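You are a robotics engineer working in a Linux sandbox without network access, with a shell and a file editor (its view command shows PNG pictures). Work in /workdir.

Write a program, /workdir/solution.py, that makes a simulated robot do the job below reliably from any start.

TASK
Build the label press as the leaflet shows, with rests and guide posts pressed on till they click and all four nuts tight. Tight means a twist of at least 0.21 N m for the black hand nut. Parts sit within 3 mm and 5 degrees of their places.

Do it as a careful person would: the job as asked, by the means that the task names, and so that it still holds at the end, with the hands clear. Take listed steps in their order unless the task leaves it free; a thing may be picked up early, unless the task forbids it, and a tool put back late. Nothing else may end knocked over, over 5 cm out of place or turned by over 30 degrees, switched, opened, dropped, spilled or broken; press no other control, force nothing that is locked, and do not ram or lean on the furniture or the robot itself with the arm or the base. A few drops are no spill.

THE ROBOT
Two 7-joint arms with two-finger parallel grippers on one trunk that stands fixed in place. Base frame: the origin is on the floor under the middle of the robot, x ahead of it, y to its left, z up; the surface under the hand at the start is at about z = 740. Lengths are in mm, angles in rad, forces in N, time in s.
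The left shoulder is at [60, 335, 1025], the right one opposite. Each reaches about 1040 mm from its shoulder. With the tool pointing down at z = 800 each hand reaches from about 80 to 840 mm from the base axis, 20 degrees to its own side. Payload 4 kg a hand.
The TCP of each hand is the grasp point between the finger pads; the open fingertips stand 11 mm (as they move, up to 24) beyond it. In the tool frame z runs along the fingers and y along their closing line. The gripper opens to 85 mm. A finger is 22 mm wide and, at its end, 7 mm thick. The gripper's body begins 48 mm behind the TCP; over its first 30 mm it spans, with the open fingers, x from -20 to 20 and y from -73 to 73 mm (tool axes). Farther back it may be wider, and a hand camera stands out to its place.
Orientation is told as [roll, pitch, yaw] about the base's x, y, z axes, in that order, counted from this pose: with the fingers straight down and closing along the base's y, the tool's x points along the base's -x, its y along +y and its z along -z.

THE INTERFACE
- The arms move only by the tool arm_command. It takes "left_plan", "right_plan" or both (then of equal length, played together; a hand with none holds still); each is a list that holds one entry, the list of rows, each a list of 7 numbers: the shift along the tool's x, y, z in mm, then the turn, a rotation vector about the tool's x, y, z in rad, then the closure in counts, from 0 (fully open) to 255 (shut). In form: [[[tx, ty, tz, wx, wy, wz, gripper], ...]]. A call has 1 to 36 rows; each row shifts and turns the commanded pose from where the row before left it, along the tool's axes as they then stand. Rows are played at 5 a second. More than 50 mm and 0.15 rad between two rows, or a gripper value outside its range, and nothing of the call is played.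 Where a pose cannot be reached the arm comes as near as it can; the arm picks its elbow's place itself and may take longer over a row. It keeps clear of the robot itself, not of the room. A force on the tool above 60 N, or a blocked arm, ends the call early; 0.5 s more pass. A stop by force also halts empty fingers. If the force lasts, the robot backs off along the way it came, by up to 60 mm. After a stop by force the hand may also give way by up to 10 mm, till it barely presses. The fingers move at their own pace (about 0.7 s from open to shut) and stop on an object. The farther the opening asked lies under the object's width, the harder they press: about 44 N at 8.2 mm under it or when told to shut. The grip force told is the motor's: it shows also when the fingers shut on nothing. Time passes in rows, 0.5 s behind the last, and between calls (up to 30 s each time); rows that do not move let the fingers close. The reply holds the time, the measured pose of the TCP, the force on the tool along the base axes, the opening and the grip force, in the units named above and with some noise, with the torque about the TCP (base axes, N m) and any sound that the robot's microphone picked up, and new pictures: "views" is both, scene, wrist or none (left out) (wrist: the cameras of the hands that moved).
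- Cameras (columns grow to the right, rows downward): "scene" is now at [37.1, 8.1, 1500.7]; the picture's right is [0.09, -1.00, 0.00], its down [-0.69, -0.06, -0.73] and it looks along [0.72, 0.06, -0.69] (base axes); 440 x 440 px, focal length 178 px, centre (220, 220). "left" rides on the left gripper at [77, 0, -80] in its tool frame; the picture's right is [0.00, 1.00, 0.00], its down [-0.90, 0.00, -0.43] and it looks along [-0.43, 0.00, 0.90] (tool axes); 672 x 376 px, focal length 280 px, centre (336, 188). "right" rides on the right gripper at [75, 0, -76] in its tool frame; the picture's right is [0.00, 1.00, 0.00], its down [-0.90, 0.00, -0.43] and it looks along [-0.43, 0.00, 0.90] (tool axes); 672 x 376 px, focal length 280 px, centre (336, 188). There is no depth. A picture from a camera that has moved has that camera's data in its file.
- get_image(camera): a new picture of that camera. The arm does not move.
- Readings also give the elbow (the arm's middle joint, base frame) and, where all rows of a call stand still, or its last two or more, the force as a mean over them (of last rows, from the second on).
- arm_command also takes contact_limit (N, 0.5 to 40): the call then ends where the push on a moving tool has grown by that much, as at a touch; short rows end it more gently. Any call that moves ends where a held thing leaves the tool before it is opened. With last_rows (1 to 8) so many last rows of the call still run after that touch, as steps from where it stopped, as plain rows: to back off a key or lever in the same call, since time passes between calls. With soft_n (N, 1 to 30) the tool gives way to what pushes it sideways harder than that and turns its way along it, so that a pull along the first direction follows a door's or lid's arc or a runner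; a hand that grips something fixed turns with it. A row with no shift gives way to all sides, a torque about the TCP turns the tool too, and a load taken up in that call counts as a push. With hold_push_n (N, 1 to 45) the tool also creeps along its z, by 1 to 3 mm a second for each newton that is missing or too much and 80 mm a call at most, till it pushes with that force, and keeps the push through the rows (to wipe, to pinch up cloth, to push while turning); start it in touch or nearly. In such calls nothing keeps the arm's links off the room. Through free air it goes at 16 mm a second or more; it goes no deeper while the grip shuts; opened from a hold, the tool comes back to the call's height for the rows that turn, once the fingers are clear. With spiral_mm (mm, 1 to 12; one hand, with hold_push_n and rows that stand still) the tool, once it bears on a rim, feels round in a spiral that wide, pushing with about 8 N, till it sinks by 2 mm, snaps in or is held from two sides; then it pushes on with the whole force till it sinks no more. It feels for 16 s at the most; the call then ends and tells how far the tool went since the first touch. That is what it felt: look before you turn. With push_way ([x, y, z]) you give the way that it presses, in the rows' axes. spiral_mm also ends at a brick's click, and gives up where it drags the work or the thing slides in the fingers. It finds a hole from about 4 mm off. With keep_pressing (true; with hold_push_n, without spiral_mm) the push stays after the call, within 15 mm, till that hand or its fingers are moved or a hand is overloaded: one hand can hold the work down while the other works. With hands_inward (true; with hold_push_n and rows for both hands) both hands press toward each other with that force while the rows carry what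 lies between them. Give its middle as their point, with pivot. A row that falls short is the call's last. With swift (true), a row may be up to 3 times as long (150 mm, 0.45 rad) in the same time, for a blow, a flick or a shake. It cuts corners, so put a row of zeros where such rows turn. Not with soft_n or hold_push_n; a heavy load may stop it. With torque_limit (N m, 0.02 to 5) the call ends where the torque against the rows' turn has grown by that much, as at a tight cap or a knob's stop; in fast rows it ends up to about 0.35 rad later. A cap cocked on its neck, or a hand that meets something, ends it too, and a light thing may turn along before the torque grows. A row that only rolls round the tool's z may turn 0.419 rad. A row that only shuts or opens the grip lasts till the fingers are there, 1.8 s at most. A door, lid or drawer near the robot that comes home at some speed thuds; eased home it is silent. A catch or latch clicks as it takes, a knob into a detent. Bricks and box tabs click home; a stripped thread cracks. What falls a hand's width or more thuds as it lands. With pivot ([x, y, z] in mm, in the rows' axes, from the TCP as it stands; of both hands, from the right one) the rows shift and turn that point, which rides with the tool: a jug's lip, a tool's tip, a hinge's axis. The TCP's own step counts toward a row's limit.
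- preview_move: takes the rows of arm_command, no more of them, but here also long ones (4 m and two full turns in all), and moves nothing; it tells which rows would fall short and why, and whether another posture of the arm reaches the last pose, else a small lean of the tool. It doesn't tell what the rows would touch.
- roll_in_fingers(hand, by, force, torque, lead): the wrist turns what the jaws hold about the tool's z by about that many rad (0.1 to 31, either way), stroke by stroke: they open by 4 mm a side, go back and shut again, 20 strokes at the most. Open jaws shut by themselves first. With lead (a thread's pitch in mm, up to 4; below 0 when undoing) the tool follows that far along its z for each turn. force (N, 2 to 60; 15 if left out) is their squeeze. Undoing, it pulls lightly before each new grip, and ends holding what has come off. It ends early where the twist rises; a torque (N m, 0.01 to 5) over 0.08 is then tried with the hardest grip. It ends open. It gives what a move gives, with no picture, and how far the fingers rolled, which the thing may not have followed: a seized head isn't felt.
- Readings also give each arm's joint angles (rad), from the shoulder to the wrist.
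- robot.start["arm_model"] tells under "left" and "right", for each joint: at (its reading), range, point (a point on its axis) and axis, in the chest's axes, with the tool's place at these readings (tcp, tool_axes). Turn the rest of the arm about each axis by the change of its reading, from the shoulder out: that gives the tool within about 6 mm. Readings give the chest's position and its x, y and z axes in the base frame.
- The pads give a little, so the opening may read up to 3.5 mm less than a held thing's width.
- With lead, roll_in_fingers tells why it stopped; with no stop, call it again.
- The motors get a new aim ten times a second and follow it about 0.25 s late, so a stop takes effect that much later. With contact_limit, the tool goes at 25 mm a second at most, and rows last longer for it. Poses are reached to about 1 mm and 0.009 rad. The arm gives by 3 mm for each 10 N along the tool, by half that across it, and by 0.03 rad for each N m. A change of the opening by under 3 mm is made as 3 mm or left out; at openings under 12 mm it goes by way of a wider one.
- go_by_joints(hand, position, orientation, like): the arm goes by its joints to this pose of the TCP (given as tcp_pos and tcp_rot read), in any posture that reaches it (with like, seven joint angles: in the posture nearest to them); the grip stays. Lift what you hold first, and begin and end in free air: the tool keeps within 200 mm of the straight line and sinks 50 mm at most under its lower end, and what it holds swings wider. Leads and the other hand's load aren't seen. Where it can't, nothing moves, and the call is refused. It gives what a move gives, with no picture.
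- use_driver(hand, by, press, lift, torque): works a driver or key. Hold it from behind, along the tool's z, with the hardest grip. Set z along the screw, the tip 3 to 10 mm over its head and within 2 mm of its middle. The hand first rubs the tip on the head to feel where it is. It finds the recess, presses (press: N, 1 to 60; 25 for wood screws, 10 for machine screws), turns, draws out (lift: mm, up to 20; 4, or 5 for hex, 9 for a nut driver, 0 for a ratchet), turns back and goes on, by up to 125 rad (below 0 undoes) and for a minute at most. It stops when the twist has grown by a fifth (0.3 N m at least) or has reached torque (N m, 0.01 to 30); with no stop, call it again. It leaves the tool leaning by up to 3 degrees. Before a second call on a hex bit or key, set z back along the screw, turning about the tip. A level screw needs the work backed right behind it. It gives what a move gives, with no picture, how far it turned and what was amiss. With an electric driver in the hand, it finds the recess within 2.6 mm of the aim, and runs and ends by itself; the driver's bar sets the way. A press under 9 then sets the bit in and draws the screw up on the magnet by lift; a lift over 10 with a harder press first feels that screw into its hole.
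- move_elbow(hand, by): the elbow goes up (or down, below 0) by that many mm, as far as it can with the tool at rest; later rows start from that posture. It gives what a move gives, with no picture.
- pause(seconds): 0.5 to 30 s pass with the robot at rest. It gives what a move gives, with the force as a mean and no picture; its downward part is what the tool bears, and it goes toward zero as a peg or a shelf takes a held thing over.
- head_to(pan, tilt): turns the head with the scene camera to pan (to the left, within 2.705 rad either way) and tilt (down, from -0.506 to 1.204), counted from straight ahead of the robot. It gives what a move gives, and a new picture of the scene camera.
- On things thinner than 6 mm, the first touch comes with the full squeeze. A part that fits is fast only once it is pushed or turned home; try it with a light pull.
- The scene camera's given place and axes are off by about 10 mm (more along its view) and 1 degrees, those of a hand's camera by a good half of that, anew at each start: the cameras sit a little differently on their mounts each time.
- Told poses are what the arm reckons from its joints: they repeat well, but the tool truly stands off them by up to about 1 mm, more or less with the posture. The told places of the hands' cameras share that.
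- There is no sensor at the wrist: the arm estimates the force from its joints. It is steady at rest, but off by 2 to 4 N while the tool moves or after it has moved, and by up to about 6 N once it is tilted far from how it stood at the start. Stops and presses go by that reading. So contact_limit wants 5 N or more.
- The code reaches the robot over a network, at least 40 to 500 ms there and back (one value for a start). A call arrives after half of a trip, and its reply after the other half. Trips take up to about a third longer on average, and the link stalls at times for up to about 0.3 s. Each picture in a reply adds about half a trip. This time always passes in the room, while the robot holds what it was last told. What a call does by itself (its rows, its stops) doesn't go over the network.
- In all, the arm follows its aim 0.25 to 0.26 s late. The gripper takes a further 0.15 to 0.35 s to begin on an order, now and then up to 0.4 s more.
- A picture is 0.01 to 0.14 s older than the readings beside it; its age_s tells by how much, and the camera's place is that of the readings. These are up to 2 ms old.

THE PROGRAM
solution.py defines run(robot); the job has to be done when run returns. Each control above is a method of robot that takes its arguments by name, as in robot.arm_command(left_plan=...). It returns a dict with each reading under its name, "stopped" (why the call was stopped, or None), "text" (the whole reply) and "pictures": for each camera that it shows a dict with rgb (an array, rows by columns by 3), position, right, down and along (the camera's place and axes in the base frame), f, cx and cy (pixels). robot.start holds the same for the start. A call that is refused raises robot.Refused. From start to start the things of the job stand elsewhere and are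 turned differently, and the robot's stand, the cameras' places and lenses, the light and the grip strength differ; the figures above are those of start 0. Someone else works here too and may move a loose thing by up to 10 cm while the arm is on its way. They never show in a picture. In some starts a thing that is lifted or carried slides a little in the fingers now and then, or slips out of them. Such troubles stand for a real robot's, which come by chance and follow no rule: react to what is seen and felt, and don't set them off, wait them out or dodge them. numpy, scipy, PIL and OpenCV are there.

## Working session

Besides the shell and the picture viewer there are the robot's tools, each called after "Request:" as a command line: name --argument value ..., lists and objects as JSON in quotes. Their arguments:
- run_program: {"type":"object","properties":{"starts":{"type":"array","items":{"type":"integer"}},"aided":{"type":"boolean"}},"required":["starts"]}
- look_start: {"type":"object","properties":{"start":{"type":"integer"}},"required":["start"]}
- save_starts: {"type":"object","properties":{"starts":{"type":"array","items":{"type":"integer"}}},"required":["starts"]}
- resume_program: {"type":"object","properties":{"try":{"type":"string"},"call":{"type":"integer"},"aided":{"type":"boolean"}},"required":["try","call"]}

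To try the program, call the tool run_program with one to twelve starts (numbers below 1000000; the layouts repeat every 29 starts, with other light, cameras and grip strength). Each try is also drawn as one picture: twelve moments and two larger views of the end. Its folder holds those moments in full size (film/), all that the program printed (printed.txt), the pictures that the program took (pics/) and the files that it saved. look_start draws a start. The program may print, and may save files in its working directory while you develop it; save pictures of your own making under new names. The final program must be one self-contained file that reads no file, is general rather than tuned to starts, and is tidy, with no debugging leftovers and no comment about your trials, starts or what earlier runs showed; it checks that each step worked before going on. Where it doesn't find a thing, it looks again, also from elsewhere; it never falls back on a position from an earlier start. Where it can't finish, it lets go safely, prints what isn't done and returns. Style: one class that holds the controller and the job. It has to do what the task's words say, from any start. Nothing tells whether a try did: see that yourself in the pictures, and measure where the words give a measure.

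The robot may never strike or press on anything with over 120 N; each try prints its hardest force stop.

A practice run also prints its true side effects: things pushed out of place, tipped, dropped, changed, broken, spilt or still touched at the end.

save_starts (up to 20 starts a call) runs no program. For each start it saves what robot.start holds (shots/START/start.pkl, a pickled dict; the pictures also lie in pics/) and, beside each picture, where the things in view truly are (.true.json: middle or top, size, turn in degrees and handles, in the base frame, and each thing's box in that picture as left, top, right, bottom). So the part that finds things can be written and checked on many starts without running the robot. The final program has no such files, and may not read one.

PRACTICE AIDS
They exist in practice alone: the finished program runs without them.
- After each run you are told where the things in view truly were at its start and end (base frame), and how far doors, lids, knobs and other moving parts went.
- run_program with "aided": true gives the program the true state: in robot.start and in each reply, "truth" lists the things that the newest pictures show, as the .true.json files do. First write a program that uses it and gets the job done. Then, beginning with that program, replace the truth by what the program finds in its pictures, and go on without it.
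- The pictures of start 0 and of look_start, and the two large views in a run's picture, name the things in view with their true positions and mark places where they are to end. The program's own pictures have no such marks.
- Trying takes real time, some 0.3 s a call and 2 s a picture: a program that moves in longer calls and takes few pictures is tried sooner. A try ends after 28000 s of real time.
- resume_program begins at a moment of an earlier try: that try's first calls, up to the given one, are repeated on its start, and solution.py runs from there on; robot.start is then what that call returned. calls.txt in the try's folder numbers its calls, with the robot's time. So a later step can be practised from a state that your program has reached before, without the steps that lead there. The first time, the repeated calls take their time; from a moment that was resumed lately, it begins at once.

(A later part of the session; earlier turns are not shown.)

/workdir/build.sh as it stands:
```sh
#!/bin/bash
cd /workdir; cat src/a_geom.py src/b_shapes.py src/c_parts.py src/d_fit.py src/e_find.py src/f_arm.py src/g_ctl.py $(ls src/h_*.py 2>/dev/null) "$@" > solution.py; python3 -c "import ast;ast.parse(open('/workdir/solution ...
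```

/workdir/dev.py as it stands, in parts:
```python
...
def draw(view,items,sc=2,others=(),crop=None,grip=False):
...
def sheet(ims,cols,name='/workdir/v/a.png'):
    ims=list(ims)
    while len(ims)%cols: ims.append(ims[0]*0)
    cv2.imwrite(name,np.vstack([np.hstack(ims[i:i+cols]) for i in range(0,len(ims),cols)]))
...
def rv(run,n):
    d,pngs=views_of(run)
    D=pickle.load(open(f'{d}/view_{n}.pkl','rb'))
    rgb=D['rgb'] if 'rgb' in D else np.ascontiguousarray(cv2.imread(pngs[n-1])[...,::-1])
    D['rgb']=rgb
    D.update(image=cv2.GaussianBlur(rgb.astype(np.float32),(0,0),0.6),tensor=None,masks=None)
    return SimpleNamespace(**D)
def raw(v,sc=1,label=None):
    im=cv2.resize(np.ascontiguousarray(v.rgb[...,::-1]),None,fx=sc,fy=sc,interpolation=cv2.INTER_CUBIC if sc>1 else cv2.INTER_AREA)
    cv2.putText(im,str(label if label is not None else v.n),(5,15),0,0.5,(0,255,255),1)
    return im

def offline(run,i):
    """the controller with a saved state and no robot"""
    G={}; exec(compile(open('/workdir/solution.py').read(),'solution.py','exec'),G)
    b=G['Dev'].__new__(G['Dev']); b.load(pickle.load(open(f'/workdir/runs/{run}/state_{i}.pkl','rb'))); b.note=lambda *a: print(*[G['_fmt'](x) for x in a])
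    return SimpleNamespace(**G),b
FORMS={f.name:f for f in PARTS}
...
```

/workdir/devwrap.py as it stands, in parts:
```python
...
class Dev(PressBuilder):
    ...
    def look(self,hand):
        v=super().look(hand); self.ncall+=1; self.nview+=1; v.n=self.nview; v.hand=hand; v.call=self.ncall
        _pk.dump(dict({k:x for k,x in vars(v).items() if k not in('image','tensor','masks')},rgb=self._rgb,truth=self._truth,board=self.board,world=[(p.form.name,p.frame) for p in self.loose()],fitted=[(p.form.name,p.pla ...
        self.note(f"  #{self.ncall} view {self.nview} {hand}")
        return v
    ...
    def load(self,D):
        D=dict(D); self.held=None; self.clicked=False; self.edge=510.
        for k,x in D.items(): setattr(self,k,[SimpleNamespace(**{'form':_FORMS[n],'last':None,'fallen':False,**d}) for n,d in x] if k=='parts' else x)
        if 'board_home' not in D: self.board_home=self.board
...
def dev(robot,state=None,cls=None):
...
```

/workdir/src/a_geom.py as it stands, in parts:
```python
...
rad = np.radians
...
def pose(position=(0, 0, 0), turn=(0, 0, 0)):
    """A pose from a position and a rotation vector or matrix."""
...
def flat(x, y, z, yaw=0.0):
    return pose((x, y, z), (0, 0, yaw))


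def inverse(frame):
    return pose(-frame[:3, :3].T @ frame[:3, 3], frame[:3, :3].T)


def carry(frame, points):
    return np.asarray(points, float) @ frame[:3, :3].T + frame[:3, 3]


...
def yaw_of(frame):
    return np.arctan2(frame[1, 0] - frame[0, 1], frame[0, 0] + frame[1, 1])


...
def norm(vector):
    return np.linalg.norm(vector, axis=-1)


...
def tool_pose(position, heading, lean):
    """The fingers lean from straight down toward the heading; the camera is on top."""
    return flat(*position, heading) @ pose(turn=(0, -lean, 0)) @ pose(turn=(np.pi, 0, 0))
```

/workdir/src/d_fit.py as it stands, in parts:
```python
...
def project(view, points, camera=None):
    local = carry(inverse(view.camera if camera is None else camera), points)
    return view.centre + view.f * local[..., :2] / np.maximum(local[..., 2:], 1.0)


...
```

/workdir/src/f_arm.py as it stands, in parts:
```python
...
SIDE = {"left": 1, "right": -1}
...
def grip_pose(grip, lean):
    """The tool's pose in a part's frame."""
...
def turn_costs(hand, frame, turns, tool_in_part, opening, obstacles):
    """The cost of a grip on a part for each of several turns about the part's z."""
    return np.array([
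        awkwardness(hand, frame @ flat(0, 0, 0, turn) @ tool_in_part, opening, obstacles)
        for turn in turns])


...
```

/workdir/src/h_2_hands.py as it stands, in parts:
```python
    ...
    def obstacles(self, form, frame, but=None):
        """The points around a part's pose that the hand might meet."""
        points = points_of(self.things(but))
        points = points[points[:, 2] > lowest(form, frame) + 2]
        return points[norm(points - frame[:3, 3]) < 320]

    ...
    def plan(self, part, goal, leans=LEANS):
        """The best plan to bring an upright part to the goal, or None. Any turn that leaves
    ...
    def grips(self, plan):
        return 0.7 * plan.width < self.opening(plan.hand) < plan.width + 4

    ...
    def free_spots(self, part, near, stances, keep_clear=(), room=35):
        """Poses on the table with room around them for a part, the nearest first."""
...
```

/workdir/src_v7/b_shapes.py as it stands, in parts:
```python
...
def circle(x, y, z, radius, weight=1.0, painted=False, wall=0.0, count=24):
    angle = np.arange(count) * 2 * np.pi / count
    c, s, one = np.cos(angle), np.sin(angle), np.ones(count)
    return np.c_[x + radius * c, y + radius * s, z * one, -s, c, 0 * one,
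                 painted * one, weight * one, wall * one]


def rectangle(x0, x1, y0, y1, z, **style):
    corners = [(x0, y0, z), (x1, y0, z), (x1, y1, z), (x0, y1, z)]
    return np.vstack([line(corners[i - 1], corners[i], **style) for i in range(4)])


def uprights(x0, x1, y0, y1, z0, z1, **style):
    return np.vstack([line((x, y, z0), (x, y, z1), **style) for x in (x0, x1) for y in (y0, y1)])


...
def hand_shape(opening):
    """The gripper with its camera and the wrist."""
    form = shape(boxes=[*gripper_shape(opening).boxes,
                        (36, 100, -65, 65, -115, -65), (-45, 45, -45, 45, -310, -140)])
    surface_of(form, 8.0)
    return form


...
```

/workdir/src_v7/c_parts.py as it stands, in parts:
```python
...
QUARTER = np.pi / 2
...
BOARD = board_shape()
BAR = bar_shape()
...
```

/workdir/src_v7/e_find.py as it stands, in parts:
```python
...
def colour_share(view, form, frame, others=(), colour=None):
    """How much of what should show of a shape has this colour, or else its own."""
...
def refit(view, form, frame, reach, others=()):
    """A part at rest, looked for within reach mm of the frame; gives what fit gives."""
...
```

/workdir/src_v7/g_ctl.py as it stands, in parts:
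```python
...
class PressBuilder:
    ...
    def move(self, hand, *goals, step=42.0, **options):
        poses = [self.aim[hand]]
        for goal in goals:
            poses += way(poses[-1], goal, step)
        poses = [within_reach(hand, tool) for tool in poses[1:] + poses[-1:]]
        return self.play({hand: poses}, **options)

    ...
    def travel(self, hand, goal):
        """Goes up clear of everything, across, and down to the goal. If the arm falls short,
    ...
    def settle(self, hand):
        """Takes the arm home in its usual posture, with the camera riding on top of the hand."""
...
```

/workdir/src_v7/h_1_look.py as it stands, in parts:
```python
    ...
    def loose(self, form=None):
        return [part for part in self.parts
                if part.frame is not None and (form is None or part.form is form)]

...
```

```bash
cd /workdir && cat > /tmp/m.py <<'EOF'
from dev import *
g,b=offline('037_start178',1)
b.misses=0; b.chance=np.random.default_rng(0)
print([(p.form.name.split()[-1],p.frame[:2,3].round().tolist()) for p in b.loose()])
pl=[p for p in b.parts if p.form is g.PLATEN][0]
goal=b.board@pose((-30,0,0))
for F in (flat(653.9,130.7,740,rad(2.2)),flat(610,475,740,rad(90))):
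    pl.frame=F
    print('plan',b.plan(pl,goal))
    here,there=(b.obstacles(pl.form,f,pl) for f in (F,goal))
    for hand in g.SIDE:
        for lean in g.LEANS:
            tool=g.grip_pose(pl.form.grips[0],lean)
            print(hand,round(np.degrees(lean)),g.turn_costs(hand,F,[0,np.pi],tool,65,here),g.turn_costs(hand,goal,[0,np.pi],tool,64,there))
stances=[flat(0,0,0,0),flat(0,0,0,QUARTER)]
from itertools import islice
n=0
for spot in islice(b.free_spots(pl,goal[:3,3],stances),300):
    n+=1
    s=b.plan(SimpleNamespace(form=pl.form,frame=spot),goal); p=b.plan(pl,spot)
    if n<40: print(spot[:2,3],np.degrees(yaw_of(spot)),s and s.hand,p and p.hand)
print(n)
EOF
python3 /tmp/m.py
```

```text
[('screen', [766.0, 298.0]), ('platen', [587.0, 220.0]), ('strip', [580.0, 22.0]), ('block', [716.0, -268.0]), ('block', [761.0, -222.0]), ('top', [758.0, -313.0]), ('top', [738.0, -392.0]), ('nut', [645.0, -203.0]), ('nut', [571.0, -215.0]), ('nut', [543.0, -295.0]), ('nut', [585.0, -402.0]), ('post', [700.0, -177.0]), ('post', [621.0, 131.0]), ('rest', [541.0, 307.0]), ('rest', [578.0, 362.0])]
plan None
left 25 [inf inf] [inf inf]
left 35 [inf inf] [inf inf]
left 12 [inf inf] [inf inf]
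right 25 [inf inf] [inf inf]
right 35 [inf inf] [8.16  inf]
right 12 [inf inf] [inf inf]
plan None
left 25 [inf  1.] [inf inf]
left 35 [ inf 1.01] [inf inf]
left 12 [inf  1.] [inf inf]
right 25 [inf inf] [inf inf]
right 35 [inf inf] [8.16  inf]
right 12 [inf inf] [inf inf]
[760. 475.] 90.0 None left
[785. 475.] 90.0 None left
[735. 475.] 90.0 None left
[810. 475.] 90.0 None left
[610. 450.] 90.0 None left
[710. 475.] 90.0 None left
[835. 475.] 90.0 None left
[685. 475.] 90.0 None left
[660. 475.] 90.0 None left
[635. 475.] 0.0 None left
[635. 475.] 90.0 None left
[ 835. -450.] 0.0 None None
[ 835. -450.] 90.0 right None
[760. 500.] 0.0 None left
[760. 500.] 90.0 None left
[785. 500.] 0.0 None None
[785. 500.] 90.0 None left
[735. 500.] 0.0 None left
[735. 500.] 90.0 None left
[810. 500.] 0.0 None None
[810. 500.] 90.0 None left
[610. 475.] 0.0 None left
[610. 475.] 90.0 None left
[710. 500.] 0.0 None left
[710. 500.] 90.0 None left
[835. 500.] 0.0 None None
[835. 500.] 90.0 None left
[685. 500.] 0.0 None left
[685. 500.] 90.0 None left
[585. 475.] 0.0 None left
[660. 500.] 0.0 None left
[660. 500.] 90.0 None left
[635. 500.] 0.0 None left
[635. 500.] 90.0 None left
[ 785. -475.] 90.0 right None
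[ 810. -475.] 0.0 None None
[ 810. -475.] 90.0 right None
[ 835. -475.] 0.0 None None
[ 835. -475.] 90.0 right None
58
```

```bash
cd /workdir && sed -n '/=== step 9/,$p' runs/037_start185/log.txt | grep -A6 "^stand_up" | grep -v "^--" | head -40 | cut -c1-330
```

```text
stand_up yellow bearing top <689.9 -162.5 754.0 | 180.0 0.0 33.7>
  #376 851.9 r 16 [ 674.7 -171.9  836.9] hd 34 err [-0.3  0.5 -0.5] [-0.3  0.2 -0.1] F [-2.3, -0.7, 2.0] T [-0.16, 0.24, 0.1] op 85.3/0.1 J [-0.7  1.4 -1.1  2.  -0.1 -0.7  1.4] 
  #377 853.8 r 4 [ 675.1 -172.3  802.3] hd 34 err [ 0.1  0.1 -0.1] [ 0.1 -0.2  0.1] F [-1.6, 0.1, -0.4] T [0.2, 0.04, 0.07] op 35.1/0.1 J [-0.7  1.5 -1.1  2.  -0.  -0.7  1.4] 
  #378 856.6 r 11 [ 675.5 -171.3  767.7] hd 34 err [0.5 1.1 5.3] [-0.4  0.2  0.1] F [-1.2, -0.7, 0.5] T [0.19, 0.13, -0.02] op 35.1/0.0 J [-0.7  1.6 -1.1  2.   0.1 -0.7  1.4] stopped in row 11 (right hand): the force on the tool changed by as much as was asked; the commanded pose now lies on the row's line, as far along as the t
  touch 10 left 5.26
  #379 857.4 r 1 [ 675.6 -171.4  767.9] hd 34 err [ 0.1 -0.1  0.2] [ 0.1 -0.1 -0.1] F [-1.0, -0.8, 0.4] T [0.2, 0.12, 0.0] op 35.1/0.1 J [-0.7  1.6 -1.1  2.   0.1 -0.7  1.4] 
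  #380 859.0 r 5 [ 675.8 -171.2  843.5] hd 34 err [0.3 0.1 0.8] [ 0.1 -0.1 -0.1] F [-1.5, -1.5, -1.1] T [0.3, 0.08, 0.09] op 35.1/0.0 J [-0.7  1.4 -1.1  2.  -0.1 -0.7  1.3] 
stand_up yellow bearing top <690.0 -162.7 754.0 | 180.0 0.0 33.7>
  #395 897.0 r 16 [ 676.8 -173.4  838.8] hd 34 err [ 1.7 -0.8  1.4] [ 0.1  0.1 -0.1] F [-2.1, 0.4, 1.0] T [0.0, 0.17, 0.05] op 85.3/0.0 J [-0.7  1.4 -1.1  2.  -0.1 -0.7  1.4] 
  #396 898.9 r 4 [ 675.1 -172.1  803. ] hd 34 err [0.  0.5 0.6] [ 0.1 -0.3 -0.2] F [-2.8, -1.7, 0.4] T [0.2, 0.02, 0.07] op 36.5/0.0 J [-0.7  1.5 -1.1  2.   0.  -0.7  1.4] 
  #397 901.9 r 12 [ 675.3 -172.2  766.3] hd 34 err [0.2 0.4 3.9] [-0.9  0.9  0.1] F [-1.4, 0.8, 9.0] T [-0.45, 0.77, -0.11] op 36.5/0.0 J [-0.7  1.6 -1.1  2.   0.  -0.7  1.4] 
  touch 10 left 3.86
  #398 902.6 r 1 [ 675.3 -172.2  766.3] hd 34 err [0.2 0.4 3.9] [-0.9  0.9  0.2] F [-1.8, 1.1, 8.7] T [-0.44, 0.75, -0.16] op 36.5/0.1 J [-0.7  1.6 -1.1  2.   0.  -0.7  1.4] 
  #399 904.2 r 5 [ 674.7 -172.1  836.9] hd 34 err [-0.4  0.5 -0.5] [-0.2  0.1  0.1] F [-2.8, 0.1, -2.2] T [0.38, -0.19, 0.03] op 36.5/0.0 J [-0.7  1.4 -1.1  2.  -0.1 -0.6  1.4] 
stand_up yellow bearing top <690.0 -162.6 754.0 | 180.0 0.0 33.6>
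  #414 942.4 r 16 [ 674.2 -172.5  836.9] hd 34 err [-0.8 -0.  -0.5] [-0.1 -0.1 -0.1] F [-1.2, -1.2, 0.7] T [-0.1, 0.03, 0.16] op 84.7/0.0 J [-0.7  1.4 -1.1  2.1 -0.1 -0.7  1.4] 
  #415 943.8 r 4 [ 675.4 -172.8  802. ] hd 34 err [ 0.4 -0.3 -0.4] [-0.2 -0.   0.2] F [-2.3, 0.1, -0.2] T [0.11, -0.18, -0.16] op 30.4/0.0 J [-0.7  1.5 -1.1  2.  -0.  -0.7  1.4] 
  #416 946.6 r 11 [ 675.5 -171.9  766.3] hd 34 err [0.5 0.6 3.9] [-0.9  0.6  0.3] F [-3.3, -0.2, 8.9] T [-0.55, 0.8, -0.02] op 30.4/0.1 J [-0.7  1.6 -1.1  2.   0.  -0.7  1.4] 
  touch 10 left 3.86
  #417 947.3 r 1 [ 675.5 -171.8  766.3] hd 34 err [0.5 0.7 3.9] [-1.   0.7  0.2] F [-3.4, -0.1, 8.4] T [-0.51, 0.76, -0.04] op 30.4/0.2 J [-0.7  1.6 -1.1  2.   0.  -0.7  1.4] 
  #418 948.9 r 5 [ 675.6 -171.6  837.4] hd 34 err [ 0.6  0.9 -0. ] [-0.2 -0.   0.3] F [-2.9, -0.5, -1.5] T [0.09, -0.1, 0.01] op 30.4/0.0 J [-0.7  1.4 -1.1  2.  -0.1 -0.6  1.4] 
stand_up yellow bearing top <690.0 -162.5 754.0 | 180.0 0.0 33.7>
  #433 987.2 r 16 [ 675.5 -172.6  838.4] hd 34 err [ 0.4 -0.1  1. ] [0.1 0.  0.2] F [-1.3, -0.3, -1.0] T [0.24, 0.04, 0.22] op 85.3/0.0 J [-0.7  1.4 -1.1  2.  -0.1 -0.6  1.4] 
  #434 988.6 r 4 [ 674.2 -172.1  802.2] hd 33 err [-0.9  0.4 -0.2] [ 0.1  0.1 -0.2] F [-1.3, -1.0, 0.0] T [0.17, 0.14, 0.26] op 35.7/0.0 J [-0.7  1.5 -1.1  2.  -0.  -0.7  1.4] 
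  #435 991.7 r 11 [ 675.  -172.1  766.5] hd 34 err [-0.1  0.4  4.1] [-0.9  0.6  0.1] F [-2.5, 0.0, 7.9] T [-0.29, 0.7, -0.04] op 35.7/0.1 J [-0.7  1.6 -1.1  2.   0.  -0.7  1.4] 
  touch 10 left 4.06
  #436 992.5 r 1 [ 675.1 -172.1  766.4] hd 34 err [0.  0.4 4. ] [-1.   0.7  0.2] F [-2.2, -0.1, 7.6] T [-0.27, 0.7, 0.0] op 35.7/0.0 J [-0.7  1.6 -1.1  2.   0.  -0.7  1.4] 
  #437 994.0 r 5 [ 675.2 -172.7  837.9] hd 34 err [ 0.1 -0.2  0.5] [-0.1 -0.2  0.1] F [-1.1, -1.1, -1.9] T [0.34, 0.03, -0.08] op 35.7/0.1 J [-0.7  1.4 -1.1  2.  -0.1 -0.7  1.4] 
stand_up yellow bearing top <690.0 -162.5 754.0 | 180.0 0.0 33.7>
  #452 1032.0 r 16 [ 675.5 -172.8  839.8] hd 33 err [ 0.5 -0.4  2.4] [ 0.3 -0.  -0.4] F [-2.1, -0.1, -1.0] T [0.23, 0.06, -0.03] op 85.3/0.0 J [-0.7  1.4 -1.1  2.  -0.1 -0.7  1.4] 
  #453 1033.4 r 4 [ 674.9 -172.   801.8] hd 34 err [-0.1  0.4 -0.6] [-0.2 -0.  -0. ] F [-2.3, 0.2, 1.0] T [-0.22, 0.06, -0.03] op 29.9/0.1 J [-0.7  1.5 -1.1  2.  -0.  -0.7  1.4] 
  #454 1036.2 r 11 [ 675.5 -172.2  766.5] hd 34 err [0.5 0.2 4.1] [-0.7  0.9  0.4] F [-3.8, 0.0, 9.0] T [-0.3, 0.55, 0.0] op 29.9/0.1 J [-0.7  1.6 -1.1  2.   0.  -0.7  1.4] 
  touch 10 left 4.06
  #455 1036.9 r 1 [ 675.5 -172.2  766.5] hd 34 err [0.5 0.2 4.1] [-0.7  0.9  0.4] F [-3.9, 0.1, 8.5] T [-0.28, 0.52, 0.01] op 29.9/0.0 J [-0.7  1.6 -1.1  2.   0.  -0.7  1.4] 
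  #456 1038.5 r 5 [ 675.5 -172.5  837.6] hd 34 err [ 0.5 -0.1  0.2] [0.2 0.  0.5] F [-2.6, -1.0, -2.4] T [0.2, -0.42, -0.18] op 29.9/0.2 J [-0.7  1.4 -1.1  2.  -0.1 -0.6  1.4] 
stand_up yellow bearing top <690.0 -162.5 754.0 | 180.0 0.0 -146.4>
  #471 1077.1 r 16 [ 677.5 -172.2  838.1] hd 33 err [2.4 0.2 0.7] [ 0.1 -0.3 -0.3] F [-2.1, -0.6, 0.4] T [0.31, 0.02, 0.1] op 85.3/0.0 J [-0.7  1.4 -1.1  2.  -0.1 -0.7  1.4] 
  #472 1078.9 r 4 [ 674.7 -173.   802.8] hd 34 err [-0.4 -0.6  0.4] [ 0.  -0.1  0.3] F [-2.1, -0.6, 1.9] T [0.1, 0.15, -0.03] op 36.5/0.1 J [-0.7  1.5 -1.1  2.  -0.  -0.7  1.4] 
  #473 1081.9 r 12 [ 675.2 -172.9  766.7] hd 33 err [ 0.1 -0.5  4.3] [-0.8  0.5 -0.2] F [-2.1, -0.9, 8.9] T [-0.34, 0.66, 0.2] op 36.5/0.2 J [-0.7  1.6 -1.1  2.   0.  -0.7  1.4] 
  touch 10 left 4.26
```

```bash
cd /workdir && grep -v "^  #" runs/037_start187/log.txt | sed -n '/=== step 3/,/=== step 4/p' | grep -v "^  File\|^    \|Traceback\|^  board\|^find\|^found" | head -48 | cut -c1-170
```

```text
=== step 3 fit a red rubber rest after call 90 t 198.80
pick red rubber rest <625.6 428.0 740.0 | -0.0 -0.0 0.0> left cost 1.44 w 18 34 hd 15 lean 25
  touch 10 left 0.28
picked True
INJECT red rubber rest row 4 of 31
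TROUBLE step 3 RuntimeError('the red rubber rest slipped out of the fingers')
RuntimeError: the red rubber rest slipped out of the fingers

clear_hands
closely red rubber rest [625.5 424.5 750. ] views 33 -> <628.4 418.7 749.0 | -90.0 -63.0 24.6> cpu 3.33
stand_up red rubber rest <628.4 418.7 749.0 | -90.0 -63.0 24.6>
  touch 10 left 0.88
closely red rubber rest [643.5 420.  750. ] views 38 -> <644.5 420.7 751.6 | 180.0 0.0 -2.5> cpu 3.35
stand_up red rubber rest <644.5 420.7 751.6 | 180.0 0.0 -2.5>
  touch 10 left -0.42
put_down red rubber rest <610.0 325.0 749.0 | 90.0 87.5 -90.0> left w 17.91 tool <620.7 324.9 769.3 | -179.6 24.9 0.2>
  touch 8 left 3.66
closely red rubber rest [604.5 324.  750. ] views 44 -> <609.7 323.8 749.0 | 90.0 53.5 -88.5> cpu 3.28
stand_up red rubber rest <609.7 323.8 749.0 | 90.0 53.5 -88.5>
  touch 10 left -0.12
closely red rubber rest [609. 324. 750.] views 49 -> <614.9 324.8 748.9 | 90.0 67.6 -80.8> cpu 3.36
stand_up red rubber rest <614.9 324.8 748.9 | 90.0 67.6 -80.8>
  touch 10 left 0.08
closely red rubber rest [618. 324. 750.] views 54 -> <611.4 324.1 749.0 | 90.0 -43.3 94.4> cpu 3.49
stand_up red rubber rest <611.4 324.1 749.0 | 90.0 -43.3 94.4>
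  touch 10 left -0.07
put_down red rubber rest <610.0 325.0 740.0 | 0.0 0.0 53.3> left w 17.91 tool <606.4 344.8 762.8 | -179.5 -64.8 -80.3>
  touch 8 left 4.66
closely red rubber rest [610.5 324.  750. ] views 60 -> <610.3 324.4 751.6 | 180.0 0.0 -107.3> cpu 3.21
stand_up red rubber rest <610.3 324.4 751.6 | 180.0 0.0 -107.3>
  touch 10 left 0.68
put_down red rubber rest <635.0 -350.0 749.0 | 90.0 -77.3 -10.0> right w 17.94 tool <637.0 -338.6 769.3 | -180.0 25.0 80.3>
  touch 8 left 3.54
closely red rubber rest [ 634.5 -357.   750. ] views 66 -> <633.7 -362.9 749.0 | 90.0 59.4 170.7> cpu 3.42
stand_up red rubber rest <633.7 -362.9 749.0 | 90.0 59.4 170.7>
  touch 10 left 0.23
put_down red rubber rest <660.0 -400.0 740.0 | 0.0 0.0 30.6> right w 17.90 tool <639.3 -400.0 762.9 | 179.9 -65.0 0.1>
  touch 8 left 2.94
closely red rubber rest [ 661.5 -400.5  750. ] views 72 -> <661.2 -401.0 751.6 | -180.0 0.0 -177.3> cpu 3.37
stand_up red rubber rest <661.2 -401.0 751.6 | -180.0 0.0 -177.3>
  touch 10 left -0.12
put_down red rubber rest <660.0 -400.0 749.0 | 90.0 -87.3 -170.0> right w 17.92 tool <661.9 -411.1 769.5 | -179.8 25.1 -80.1>
  touch 8 left 4.37
closely red rubber rest [ 652.5 -394.5  750. ] views 78 -> <653.4 -400.6 748.9 | -90.0 80.7 14.3> cpu 3.71
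stand_up red rubber rest <653.4 -400.6 748.9 | -90.0 80.7 14.3>
  touch 10 left -0.01
closely red rubber rest [ 685.5 -507.   750. ] views 83 -> <687.7 -513.4 748.9 | -90.0 16.4 18.2> cpu 3.54
stand_up red rubber rest <687.7 -513.4 748.9 | -90.0 16.4 18.2>
```

```bash
cd /workdir && grep -n "view" runs/037_start185/log.txt | grep -v closely | awk 'NR>=60 && NR<=75' | tr '\n' ';'; grep -n "^slid" runs/037_start185/log.txt; ls runs/037_start185/film
```

```text
312:  #195 view 59 right;314:  #197 view 60 right;316:  #199 view 61 right;323:  #203 view 62 right;330:  #208 view 63 right;342:  #216 view 64 right;347:  #218 view 65 right;354:  #223 view 66 right;371:  #235 view 67 right;377:  #238 view 68 left;384:  #243 view 69 left;403:  #256 view 70 left;409:  #259 view 71 right;417:  #264 view 72 right;425:  #270 view 73 left;428:  #272 view 74 right;422:slide <769.8 0.1 765.5 | 0.0 0.0 3.6> -> <610.0 0.0 765.5 | 0.0 0.0 0.0>
446:slid <607.7 0.2 765.5 | 0.0 0.0 0.4>
00_0s.png
01_58s.png
02_100s.png
03_175s.png
04_290s.png
05_459s.png
06_642s.png
07_887s.png
08_1104s.png
09_1373s.png
10_1611s.png
11_1916s.png
```

```bash
cd /workdir && cat > /tmp/m.py <<'EOF'
from dev import *
v=rv('037_start185',74)
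a=raw(v,2)
f=cv2.imread('runs/037_start185/film/08_1104s.png'); print(f.shape)
cv2.imwrite('v/a.png',a)
EOF
python3 /tmp/m.py; ls start0/pics
```

```text
(400, 640, 3)
000_left.json
000_left.png
000_right.json
000_right.png
000_scene.json
000_scene.png
```

View /workdir/v/a.png

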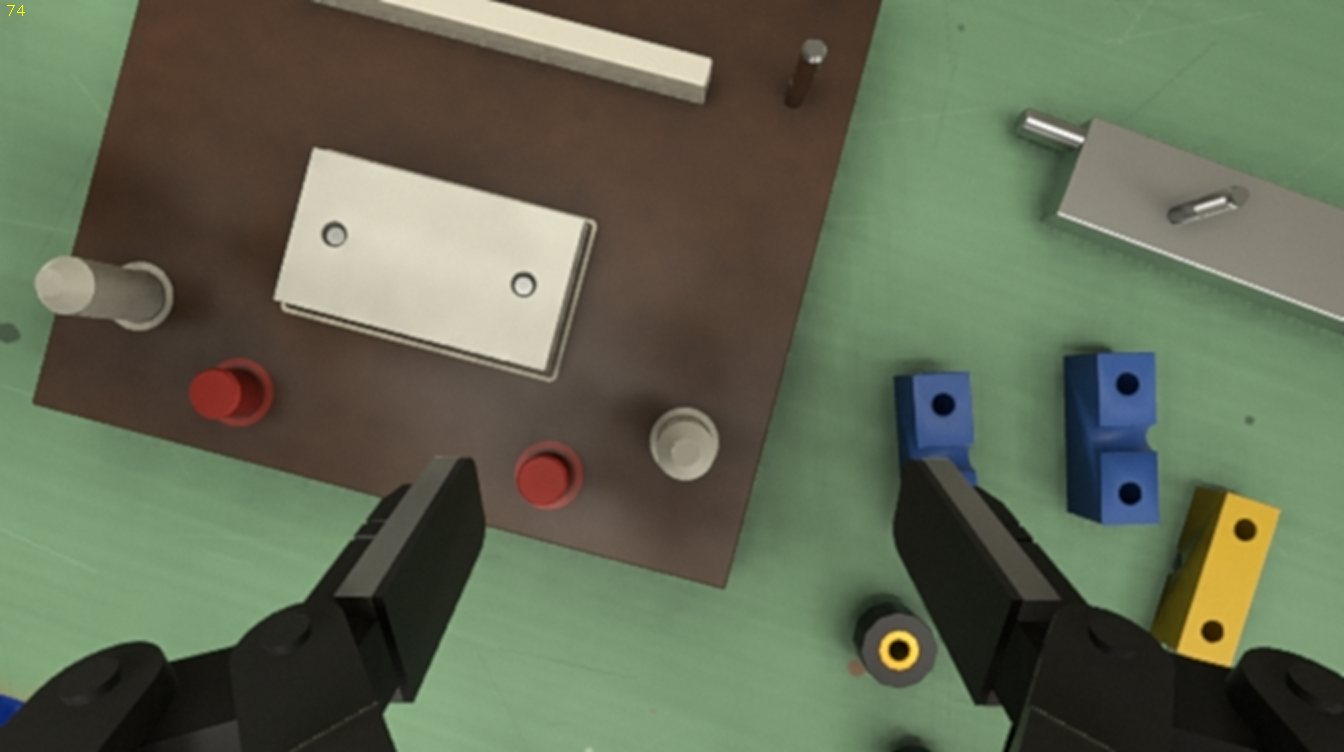

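```bash
cd /workdir && cat > t_grip.py <<'EOF'
def run(robot):
    b=dev(robot)
    for h in SIDE: b.settle(h)
    b.travel('left',tool_pose((720,90,900),0,rad(65)))
    b.travel('right',tool_pose((620,-130,860),rad(90),rad(100)))
    b.look('right'); _pk.dump(b.tool('left'),open('left.pkl','wb'))
    b.move('left',tool_pose((720,90,900),0,rad(25)))
    b.look('right'); _pk.dump(b.tool('left'),open('left2.pkl','wb'))
EOF
./build.sh devwrap.py t_grip.py
```

```text
(no output)
```

Request:
run_program --starts '[185]' --aided true

```text
start 185: the program ran to its end; ended at 23 s after 7 calls; force stops 0; side effects: sp nut3 is still touched; picture: runs/038_start185/film.png
truly, at the start (base frame, mm): press board middle [769.0, 0.0, 776.0], turned -86.0 degrees; white platen middle [595.0, 249.0, 745.0], turned -65.0 degrees; hinge bar middle [855.0, -322.0, 759.0], turned -92.0 degrees; printing screen middle [785.0, 339.0, 750.0], turned -79.0 degrees; brass strip middle [545.0, -34.0, 745.0], turned -89.0 degrees; blue bearing block middle [731.0, -208.0, 750.0], turned -67.0 degrees; yellow bearing top middle [721.0, -331.0, 747.0], turned -89.0 degrees; blue bearing block middle [761.0, -271.0, 750.0], turned -70.0 degrees; yellow bearing top middle [760.0, -421.0, 747.0], turned -101.0 degrees; red rubber rest middle [562.0, 366.0, 746.0], turned -106.0 degrees; red rubber rest middle [575.0, 421.0, 746.0], turned -105.0 degrees; white guide post middle [609.0, 75.0, 755.0], turned -82.0 degrees; white guide post middle [566.0, -137.0, 755.0], turned -108.0 degrees; black hand nut middle [654.0, -216.0, 748.0], turned -84.0 degrees; black hand nut middle [602.0, -244.0, 748.0], turned -107.0 degrees; black hand nut middle [593.0, -345.0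, 748.0], turned -91.0 degrees
truly, at the end (base frame, mm): press board middle [769.0, 0.0, 776.0], turned -86.0 degrees; white platen middle [595.0, 249.0, 745.0], turned -65.0 degrees; hinge bar middle [855.0, -322.0, 759.0], turned -92.0 degrees; printing screen middle [785.0, 339.0, 750.0], turned -79.0 degrees; brass strip middle [545.0, -34.0, 745.0], turned -89.0 degrees; blue bearing block middle [731.0, -208.0, 750.0], turned -67.0 degrees; yellow bearing top middle [721.0, -331.0, 747.0], turned -89.0 degrees; blue bearing block middle [761.0, -271.0, 750.0], turned -70.0 degrees; yellow bearing top middle [760.0, -421.0, 747.0], turned -101.0 degrees; red rubber rest middle [562.0, 366.0, 746.0], turned -106.0 degrees; red rubber rest middle [575.0, 421.0, 746.0], turned -105.0 degrees; white guide post middle [609.0, 75.0, 755.0], turned -82.0 degrees; white guide post middle [566.0, -137.0, 755.0], turned -108.0 degrees; black hand nut middle [654.0, -216.0, 748.0], turned -84.0 degrees; black hand nut middle [602.0, -244.0, 748.0], turned -107.0 degrees; black hand nut middle [593.0, -345.0, 748.0], turned -91.0 degrees
```

```bash
cd /workdir && cat > /tmp/m.py <<'EOF'
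from dev import *
ims=[]
for n,f in ((1,'left'),(2,'left2')):
    v=rv('038_start185',n); T=pickle.load(open(f'runs/038_start185/{f}.pkl','rb'))
    a=raw(v,2)
    for b in hand_shape(85).boxes:
        e=np.vstack([rectangle(*b[:4],b[4],step=2),rectangle(*b[:4],b[5],step=2),uprights(*b,step=2)])
        for p in project(v,carry(T,e[:,:3])):
            if abs(p).max()<2000: cv2.circle(a,tuple(((p+0.5)*2).astype(int)),0,(0,255,255),-1)
    ims.append(a)
cv2.imwrite('v/a.png',np.vstack(ims))
EOF
python3 /tmp/m.py
```

```text
(no output)
```

View /workdir/v/a.png

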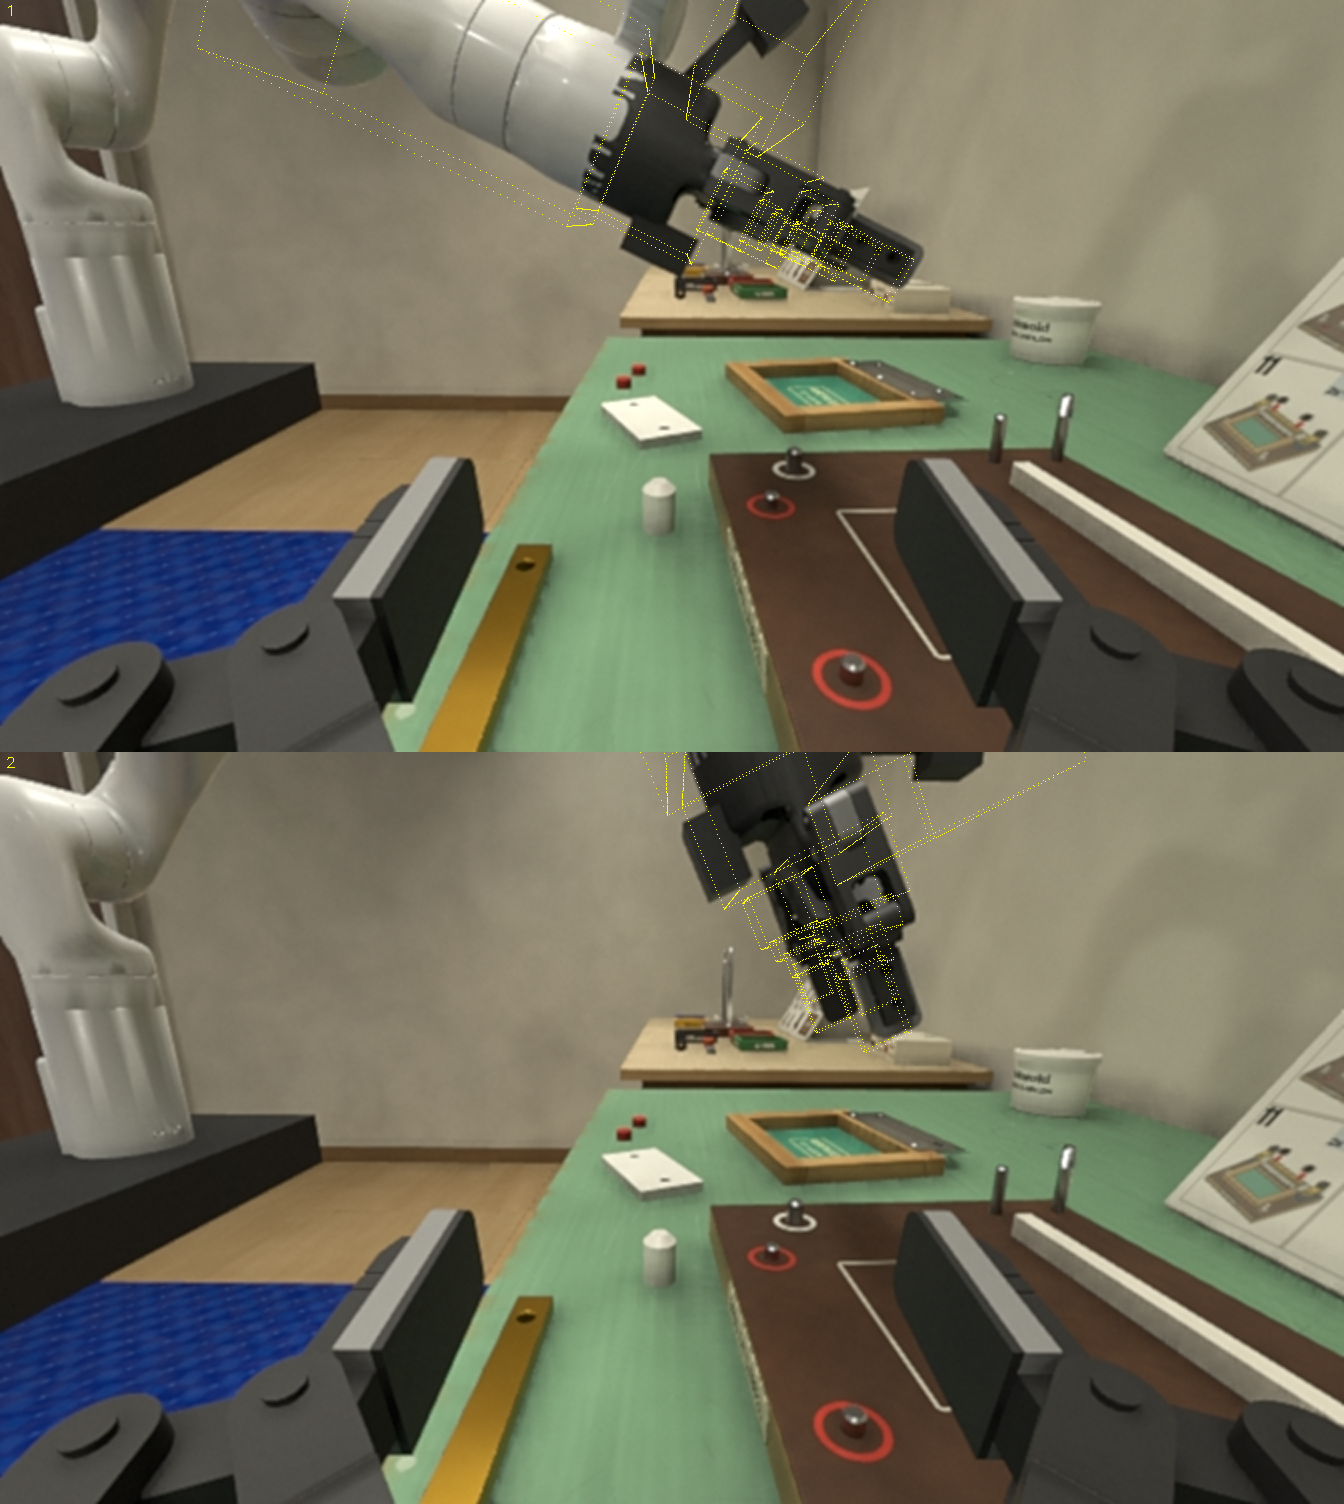

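```bash
cd /workdir && cat > /tmp/m.py <<'EOF'
from dev import *
for n,f,pts in ((1,'left',[(622,247),(685,275),(698,243),(635,218),(922,250),(905,290),(582,195)]),(2,'left2',[(683,823-752),(712,901-752),(750,880-752),(718,806-752),(920,1025-752),(873,1040-752)])):
    v=rv('038_start185',n); T=pickle.load(open(f'runs/038_start185/{f}.pkl','rb'))
    C=inverse(T)@v.camera
    for p in pts:
        d=C[:3,:3]@np.r_[(np.array(p)/2-.5-v.centre)/v.f,1]
        print(p,[ (C[:3,3]+d*(y-C[1,3])/d[1])[[0,2]].round() for y in (-45,-15,0,15)])
EOF
python3 /tmp/m.py
```

```text
(622, 247) [array([ -49., -118.]), array([ -47., -116.]), array([ -46., -116.]), array([ -45., -115.])]
(685, 275) [array([-48., -75.]), array([-46., -77.]), array([-45., -78.]), array([-44., -79.])]
(698, 243) [array([-27., -77.]), array([-26., -78.]), array([-26., -79.]), array([-26., -80.])]
(635, 218) [array([ -30., -118.]), array([ -29., -116.]), array([ -29., -116.]), array([ -29., -115.])]
(922, 250) [array([30., 51.]), array([25., 39.]), array([23., 32.]), array([21., 26.])]
(905, 290) [array([ 4., 55.]), array([ 2., 42.]), array([ 1., 36.]), array([-0., 29.])]
(582, 195) [array([ -32., -153.]), array([ -31., -148.]), array([ -31., -146.]), array([ -30., -144.])]
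(683, 71) [array([ -39., -133.]), array([ -42., -127.]), array([ -44., -124.]), array([ -45., -121.])]
(712, 149) [array([-40., -88.]), array([-43., -85.]), array([-45., -84.]), array([-47., -83.])]
(750, 128) [array([-15., -89.]), array([-21., -86.]), array([-23., -85.]), array([-26., -84.])]
(718, 54) [array([ -17., -133.]), array([ -22., -126.]), array([ -25., -123.]), array([ -27., -120.])]
(920, 273) [array([49., 34.]), array([39., 26.]), array([33., 22.]), array([28., 18.])]
(873, 288) [array([19., 30.]), array([11., 23.]), array([ 7., 19.]), array([ 3., 15.])]
```

```bash
cd /workdir && cat > m49.py <<'EOF'
# share of the wanted part in the look before a pick
from dev import *
import re,sys,collections
R=collections.defaultdict(list)
for f in sorted(sum((glob.glob(f'runs/{r}*/log.txt') for r in sys.argv[1:]),[])):
    run=f.split('/')[1]; cur=None
    for l in open(f):
        m=re.match(r'pick (.*) <(\S+) (\S+) (\S+) \| (\S+) (\S+) (\S+)>',l)
        if m: cur=m; continue
        m=re.match(r'  #\d+ view (\d+)',l)
        if m and cur:
            v=rv(run,int(m[1])); form=FORMS[cur[1]]; p=np.array([float(cur[i]) for i in (2,3,4)])
            W=[(FORMS[n],F) for n,F in v.world]; k=min(range(len(W)),key=lambda i:norm(W[i][1][:3,3]-p)+1e3*(W[i][0] is not form))
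            others=[(BOARD,v.board)]+[(FORMS[n],v.board@P) for n,P in v.fitted]+W[:k]+W[k+1:]
            F,share,_=refit(v,form,W[k][1],7,others)
            R[form.name].append((share,colour_share(v,form,W[k][1],others),run,v.n,norm((F-W[k][1])[:3,3]))); cur=None
for n,r in R.items():
    r.sort(); print(n,len(r),np.percentile([x[0] for x in r],[10,25,50]).round(2))
    print('    ',' | '.join(f'{x[0]:.2f} c{x[1]:.2f} {x[2][:3]}/{x[2][-3:]}/{x[3]}' for x in r if x[0]<0.85)[:900])
EOF
time python3 m49.py 035 036 037
```

```text
white platen 49 [0.98 0.99 0.99]
     
red rubber rest 84 [0.93 0.95 0.97]
     0.75 c0.92 037/179/42 | 0.77 c0.62 035/159/20 | 0.78 c0.47 037/185/49 | 0.85 c0.87 037/186/56
white guide post 88 [0.95 0.97 0.98]
     0.21 c0.49 037/184/24 | 0.56 c0.92 036/173/27 | 0.69 c0.87 036/166/32
brass strip 78 [0.96 0.98 1.  ]
     
blue bearing block 86 [0.94 0.97 0.98]
     
hinge bar 55 [0.64 0.74 0.83]
     0.52 c0.73 035/163/57 | 0.57 c0.92 035/163/59 | 0.58 c0.84 036/166/58 | 0.62 c0.72 035/165/66 | 0.63 c0.87 037/184/126 | 0.63 c0.80 036/170/52 | 0.65 c0.82 035/163/43 | 0.65 c0.94 037/187/156 | 0.66 c0.93 037/187/176 | 0.67 c0.94 036/166/60 | 0.67 c0.86 036/174/43 | 0.67 c0.83 035/163/50 | 0.70 c0.85 037/179/72 | 0.73 c0.92 035/163/62 | 0.75 c0.90 037/179/79 | 0.77 c0.82 035/165/59 | 0.77 c0.87 035/156/57 | 0.77 c0.94 036/177/49 | 0.78 c0.95 037/187/190 | 0.79 c0.95 037/187/169 | 0.80 c0.76 036/169/43 | 0.81 c0.97 036/172/74 | 0.81 c0.95 036/168/53 | 0.81 c0.81 037/183/90 | 0.81 c0.94 035/157/43 | 0.82 c0.79 035/161/47 | 0.82 c0.94 035/159/49 | 0.83 c0.92 037/179/65 | 0.83 c0.79 036/167/50 | 0.84 c0.97 037/180/60 | 0.84 c0.99 037/185/82 | 0.85 c0.97 037/185/89
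yellow bearing top 79 [0.94 0.95 0.96]
     
black hand nut 232 [0.95 0.97 0.99]
     0.51 c0.62 037/189/194 | 0.51 c0.60 037/189/171 | 0.52 c0.61 037/189/177 | 0.52 c0.65 037/189/165 | 0.53 c0.61 037/189/186 | 0.54 c0.64 037/189/163 | 0.54 c0.58 037/189/190 | 0.55 c0.62 037/189/188 | 0.55 c0.59 037/189/175 | 0.55 c0.61 037/189/184 | 0.56 c0.59 037/189/173 | 0.56 c0.60 037/189/180 | 0.57 c0.59 037/189/182 | 0.57 c0.60 037/189/192 | 0.58 c0.62 037/189/169 | 0.63 c0.64 037/189/167
printing screen 36 [0.97 0.98 0.99]
     0.79 c0.59 037/186/136
real	0m36.496s
user	0m35.866s
sys	0m0.635s
```

```bash
cd /workdir && cat > /tmp/m.py <<'EOF'
from dev import *
ims=[]
for run,n,name in (('035_start163',57,'hinge bar'),('035_start163',59,'hinge bar'),('036_start166',58,'hinge bar'),('036_start170',52,'hinge bar'),('036_start173',27,'white guide post'),('037_start189',167,'black hand nut')):
    v=rv(run,n); form=FORMS[name]
    W=[(FORMS[n],F) for n,F in v.world]; k=min(range(len(W)),key=lambda i:norm((W[i][1]-v.tool)[:3,3])+1e3*(W[i][0] is not form))
    others=[(BOARD,v.board)]+[(FORMS[n],v.board@P) for n,P in v.fitted]+W[:k]+W[k+1:]
    F,share,_=refit(v,form,W[k][1],7,others); print(share,(F-W[k][1])[:3,3])
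    ims.append(draw(v,[(form,F)],1,others) if form is BAR else cv2.copyMakeBorder(draw(v,[(form,F)],4,others,crop=376),0,0,0,296,0))
sheet(ims,2)
EOF
python3 /tmp/m.py
```

```text
0.5193798449612403 [-0.88  1.02 -0.08]
0.5697674418604651 [-0.28  0.19 -0.1 ]
0.5826923076923077 [-0.16  1.61 -0.09]
0.6346153846153846 [ 0.19  1.39 -0.15]
0.5563770794824399 [ 0.2 -0.2  0. ]
0.6279594137542277 [ 1.82 -1.64  0.  ]
```

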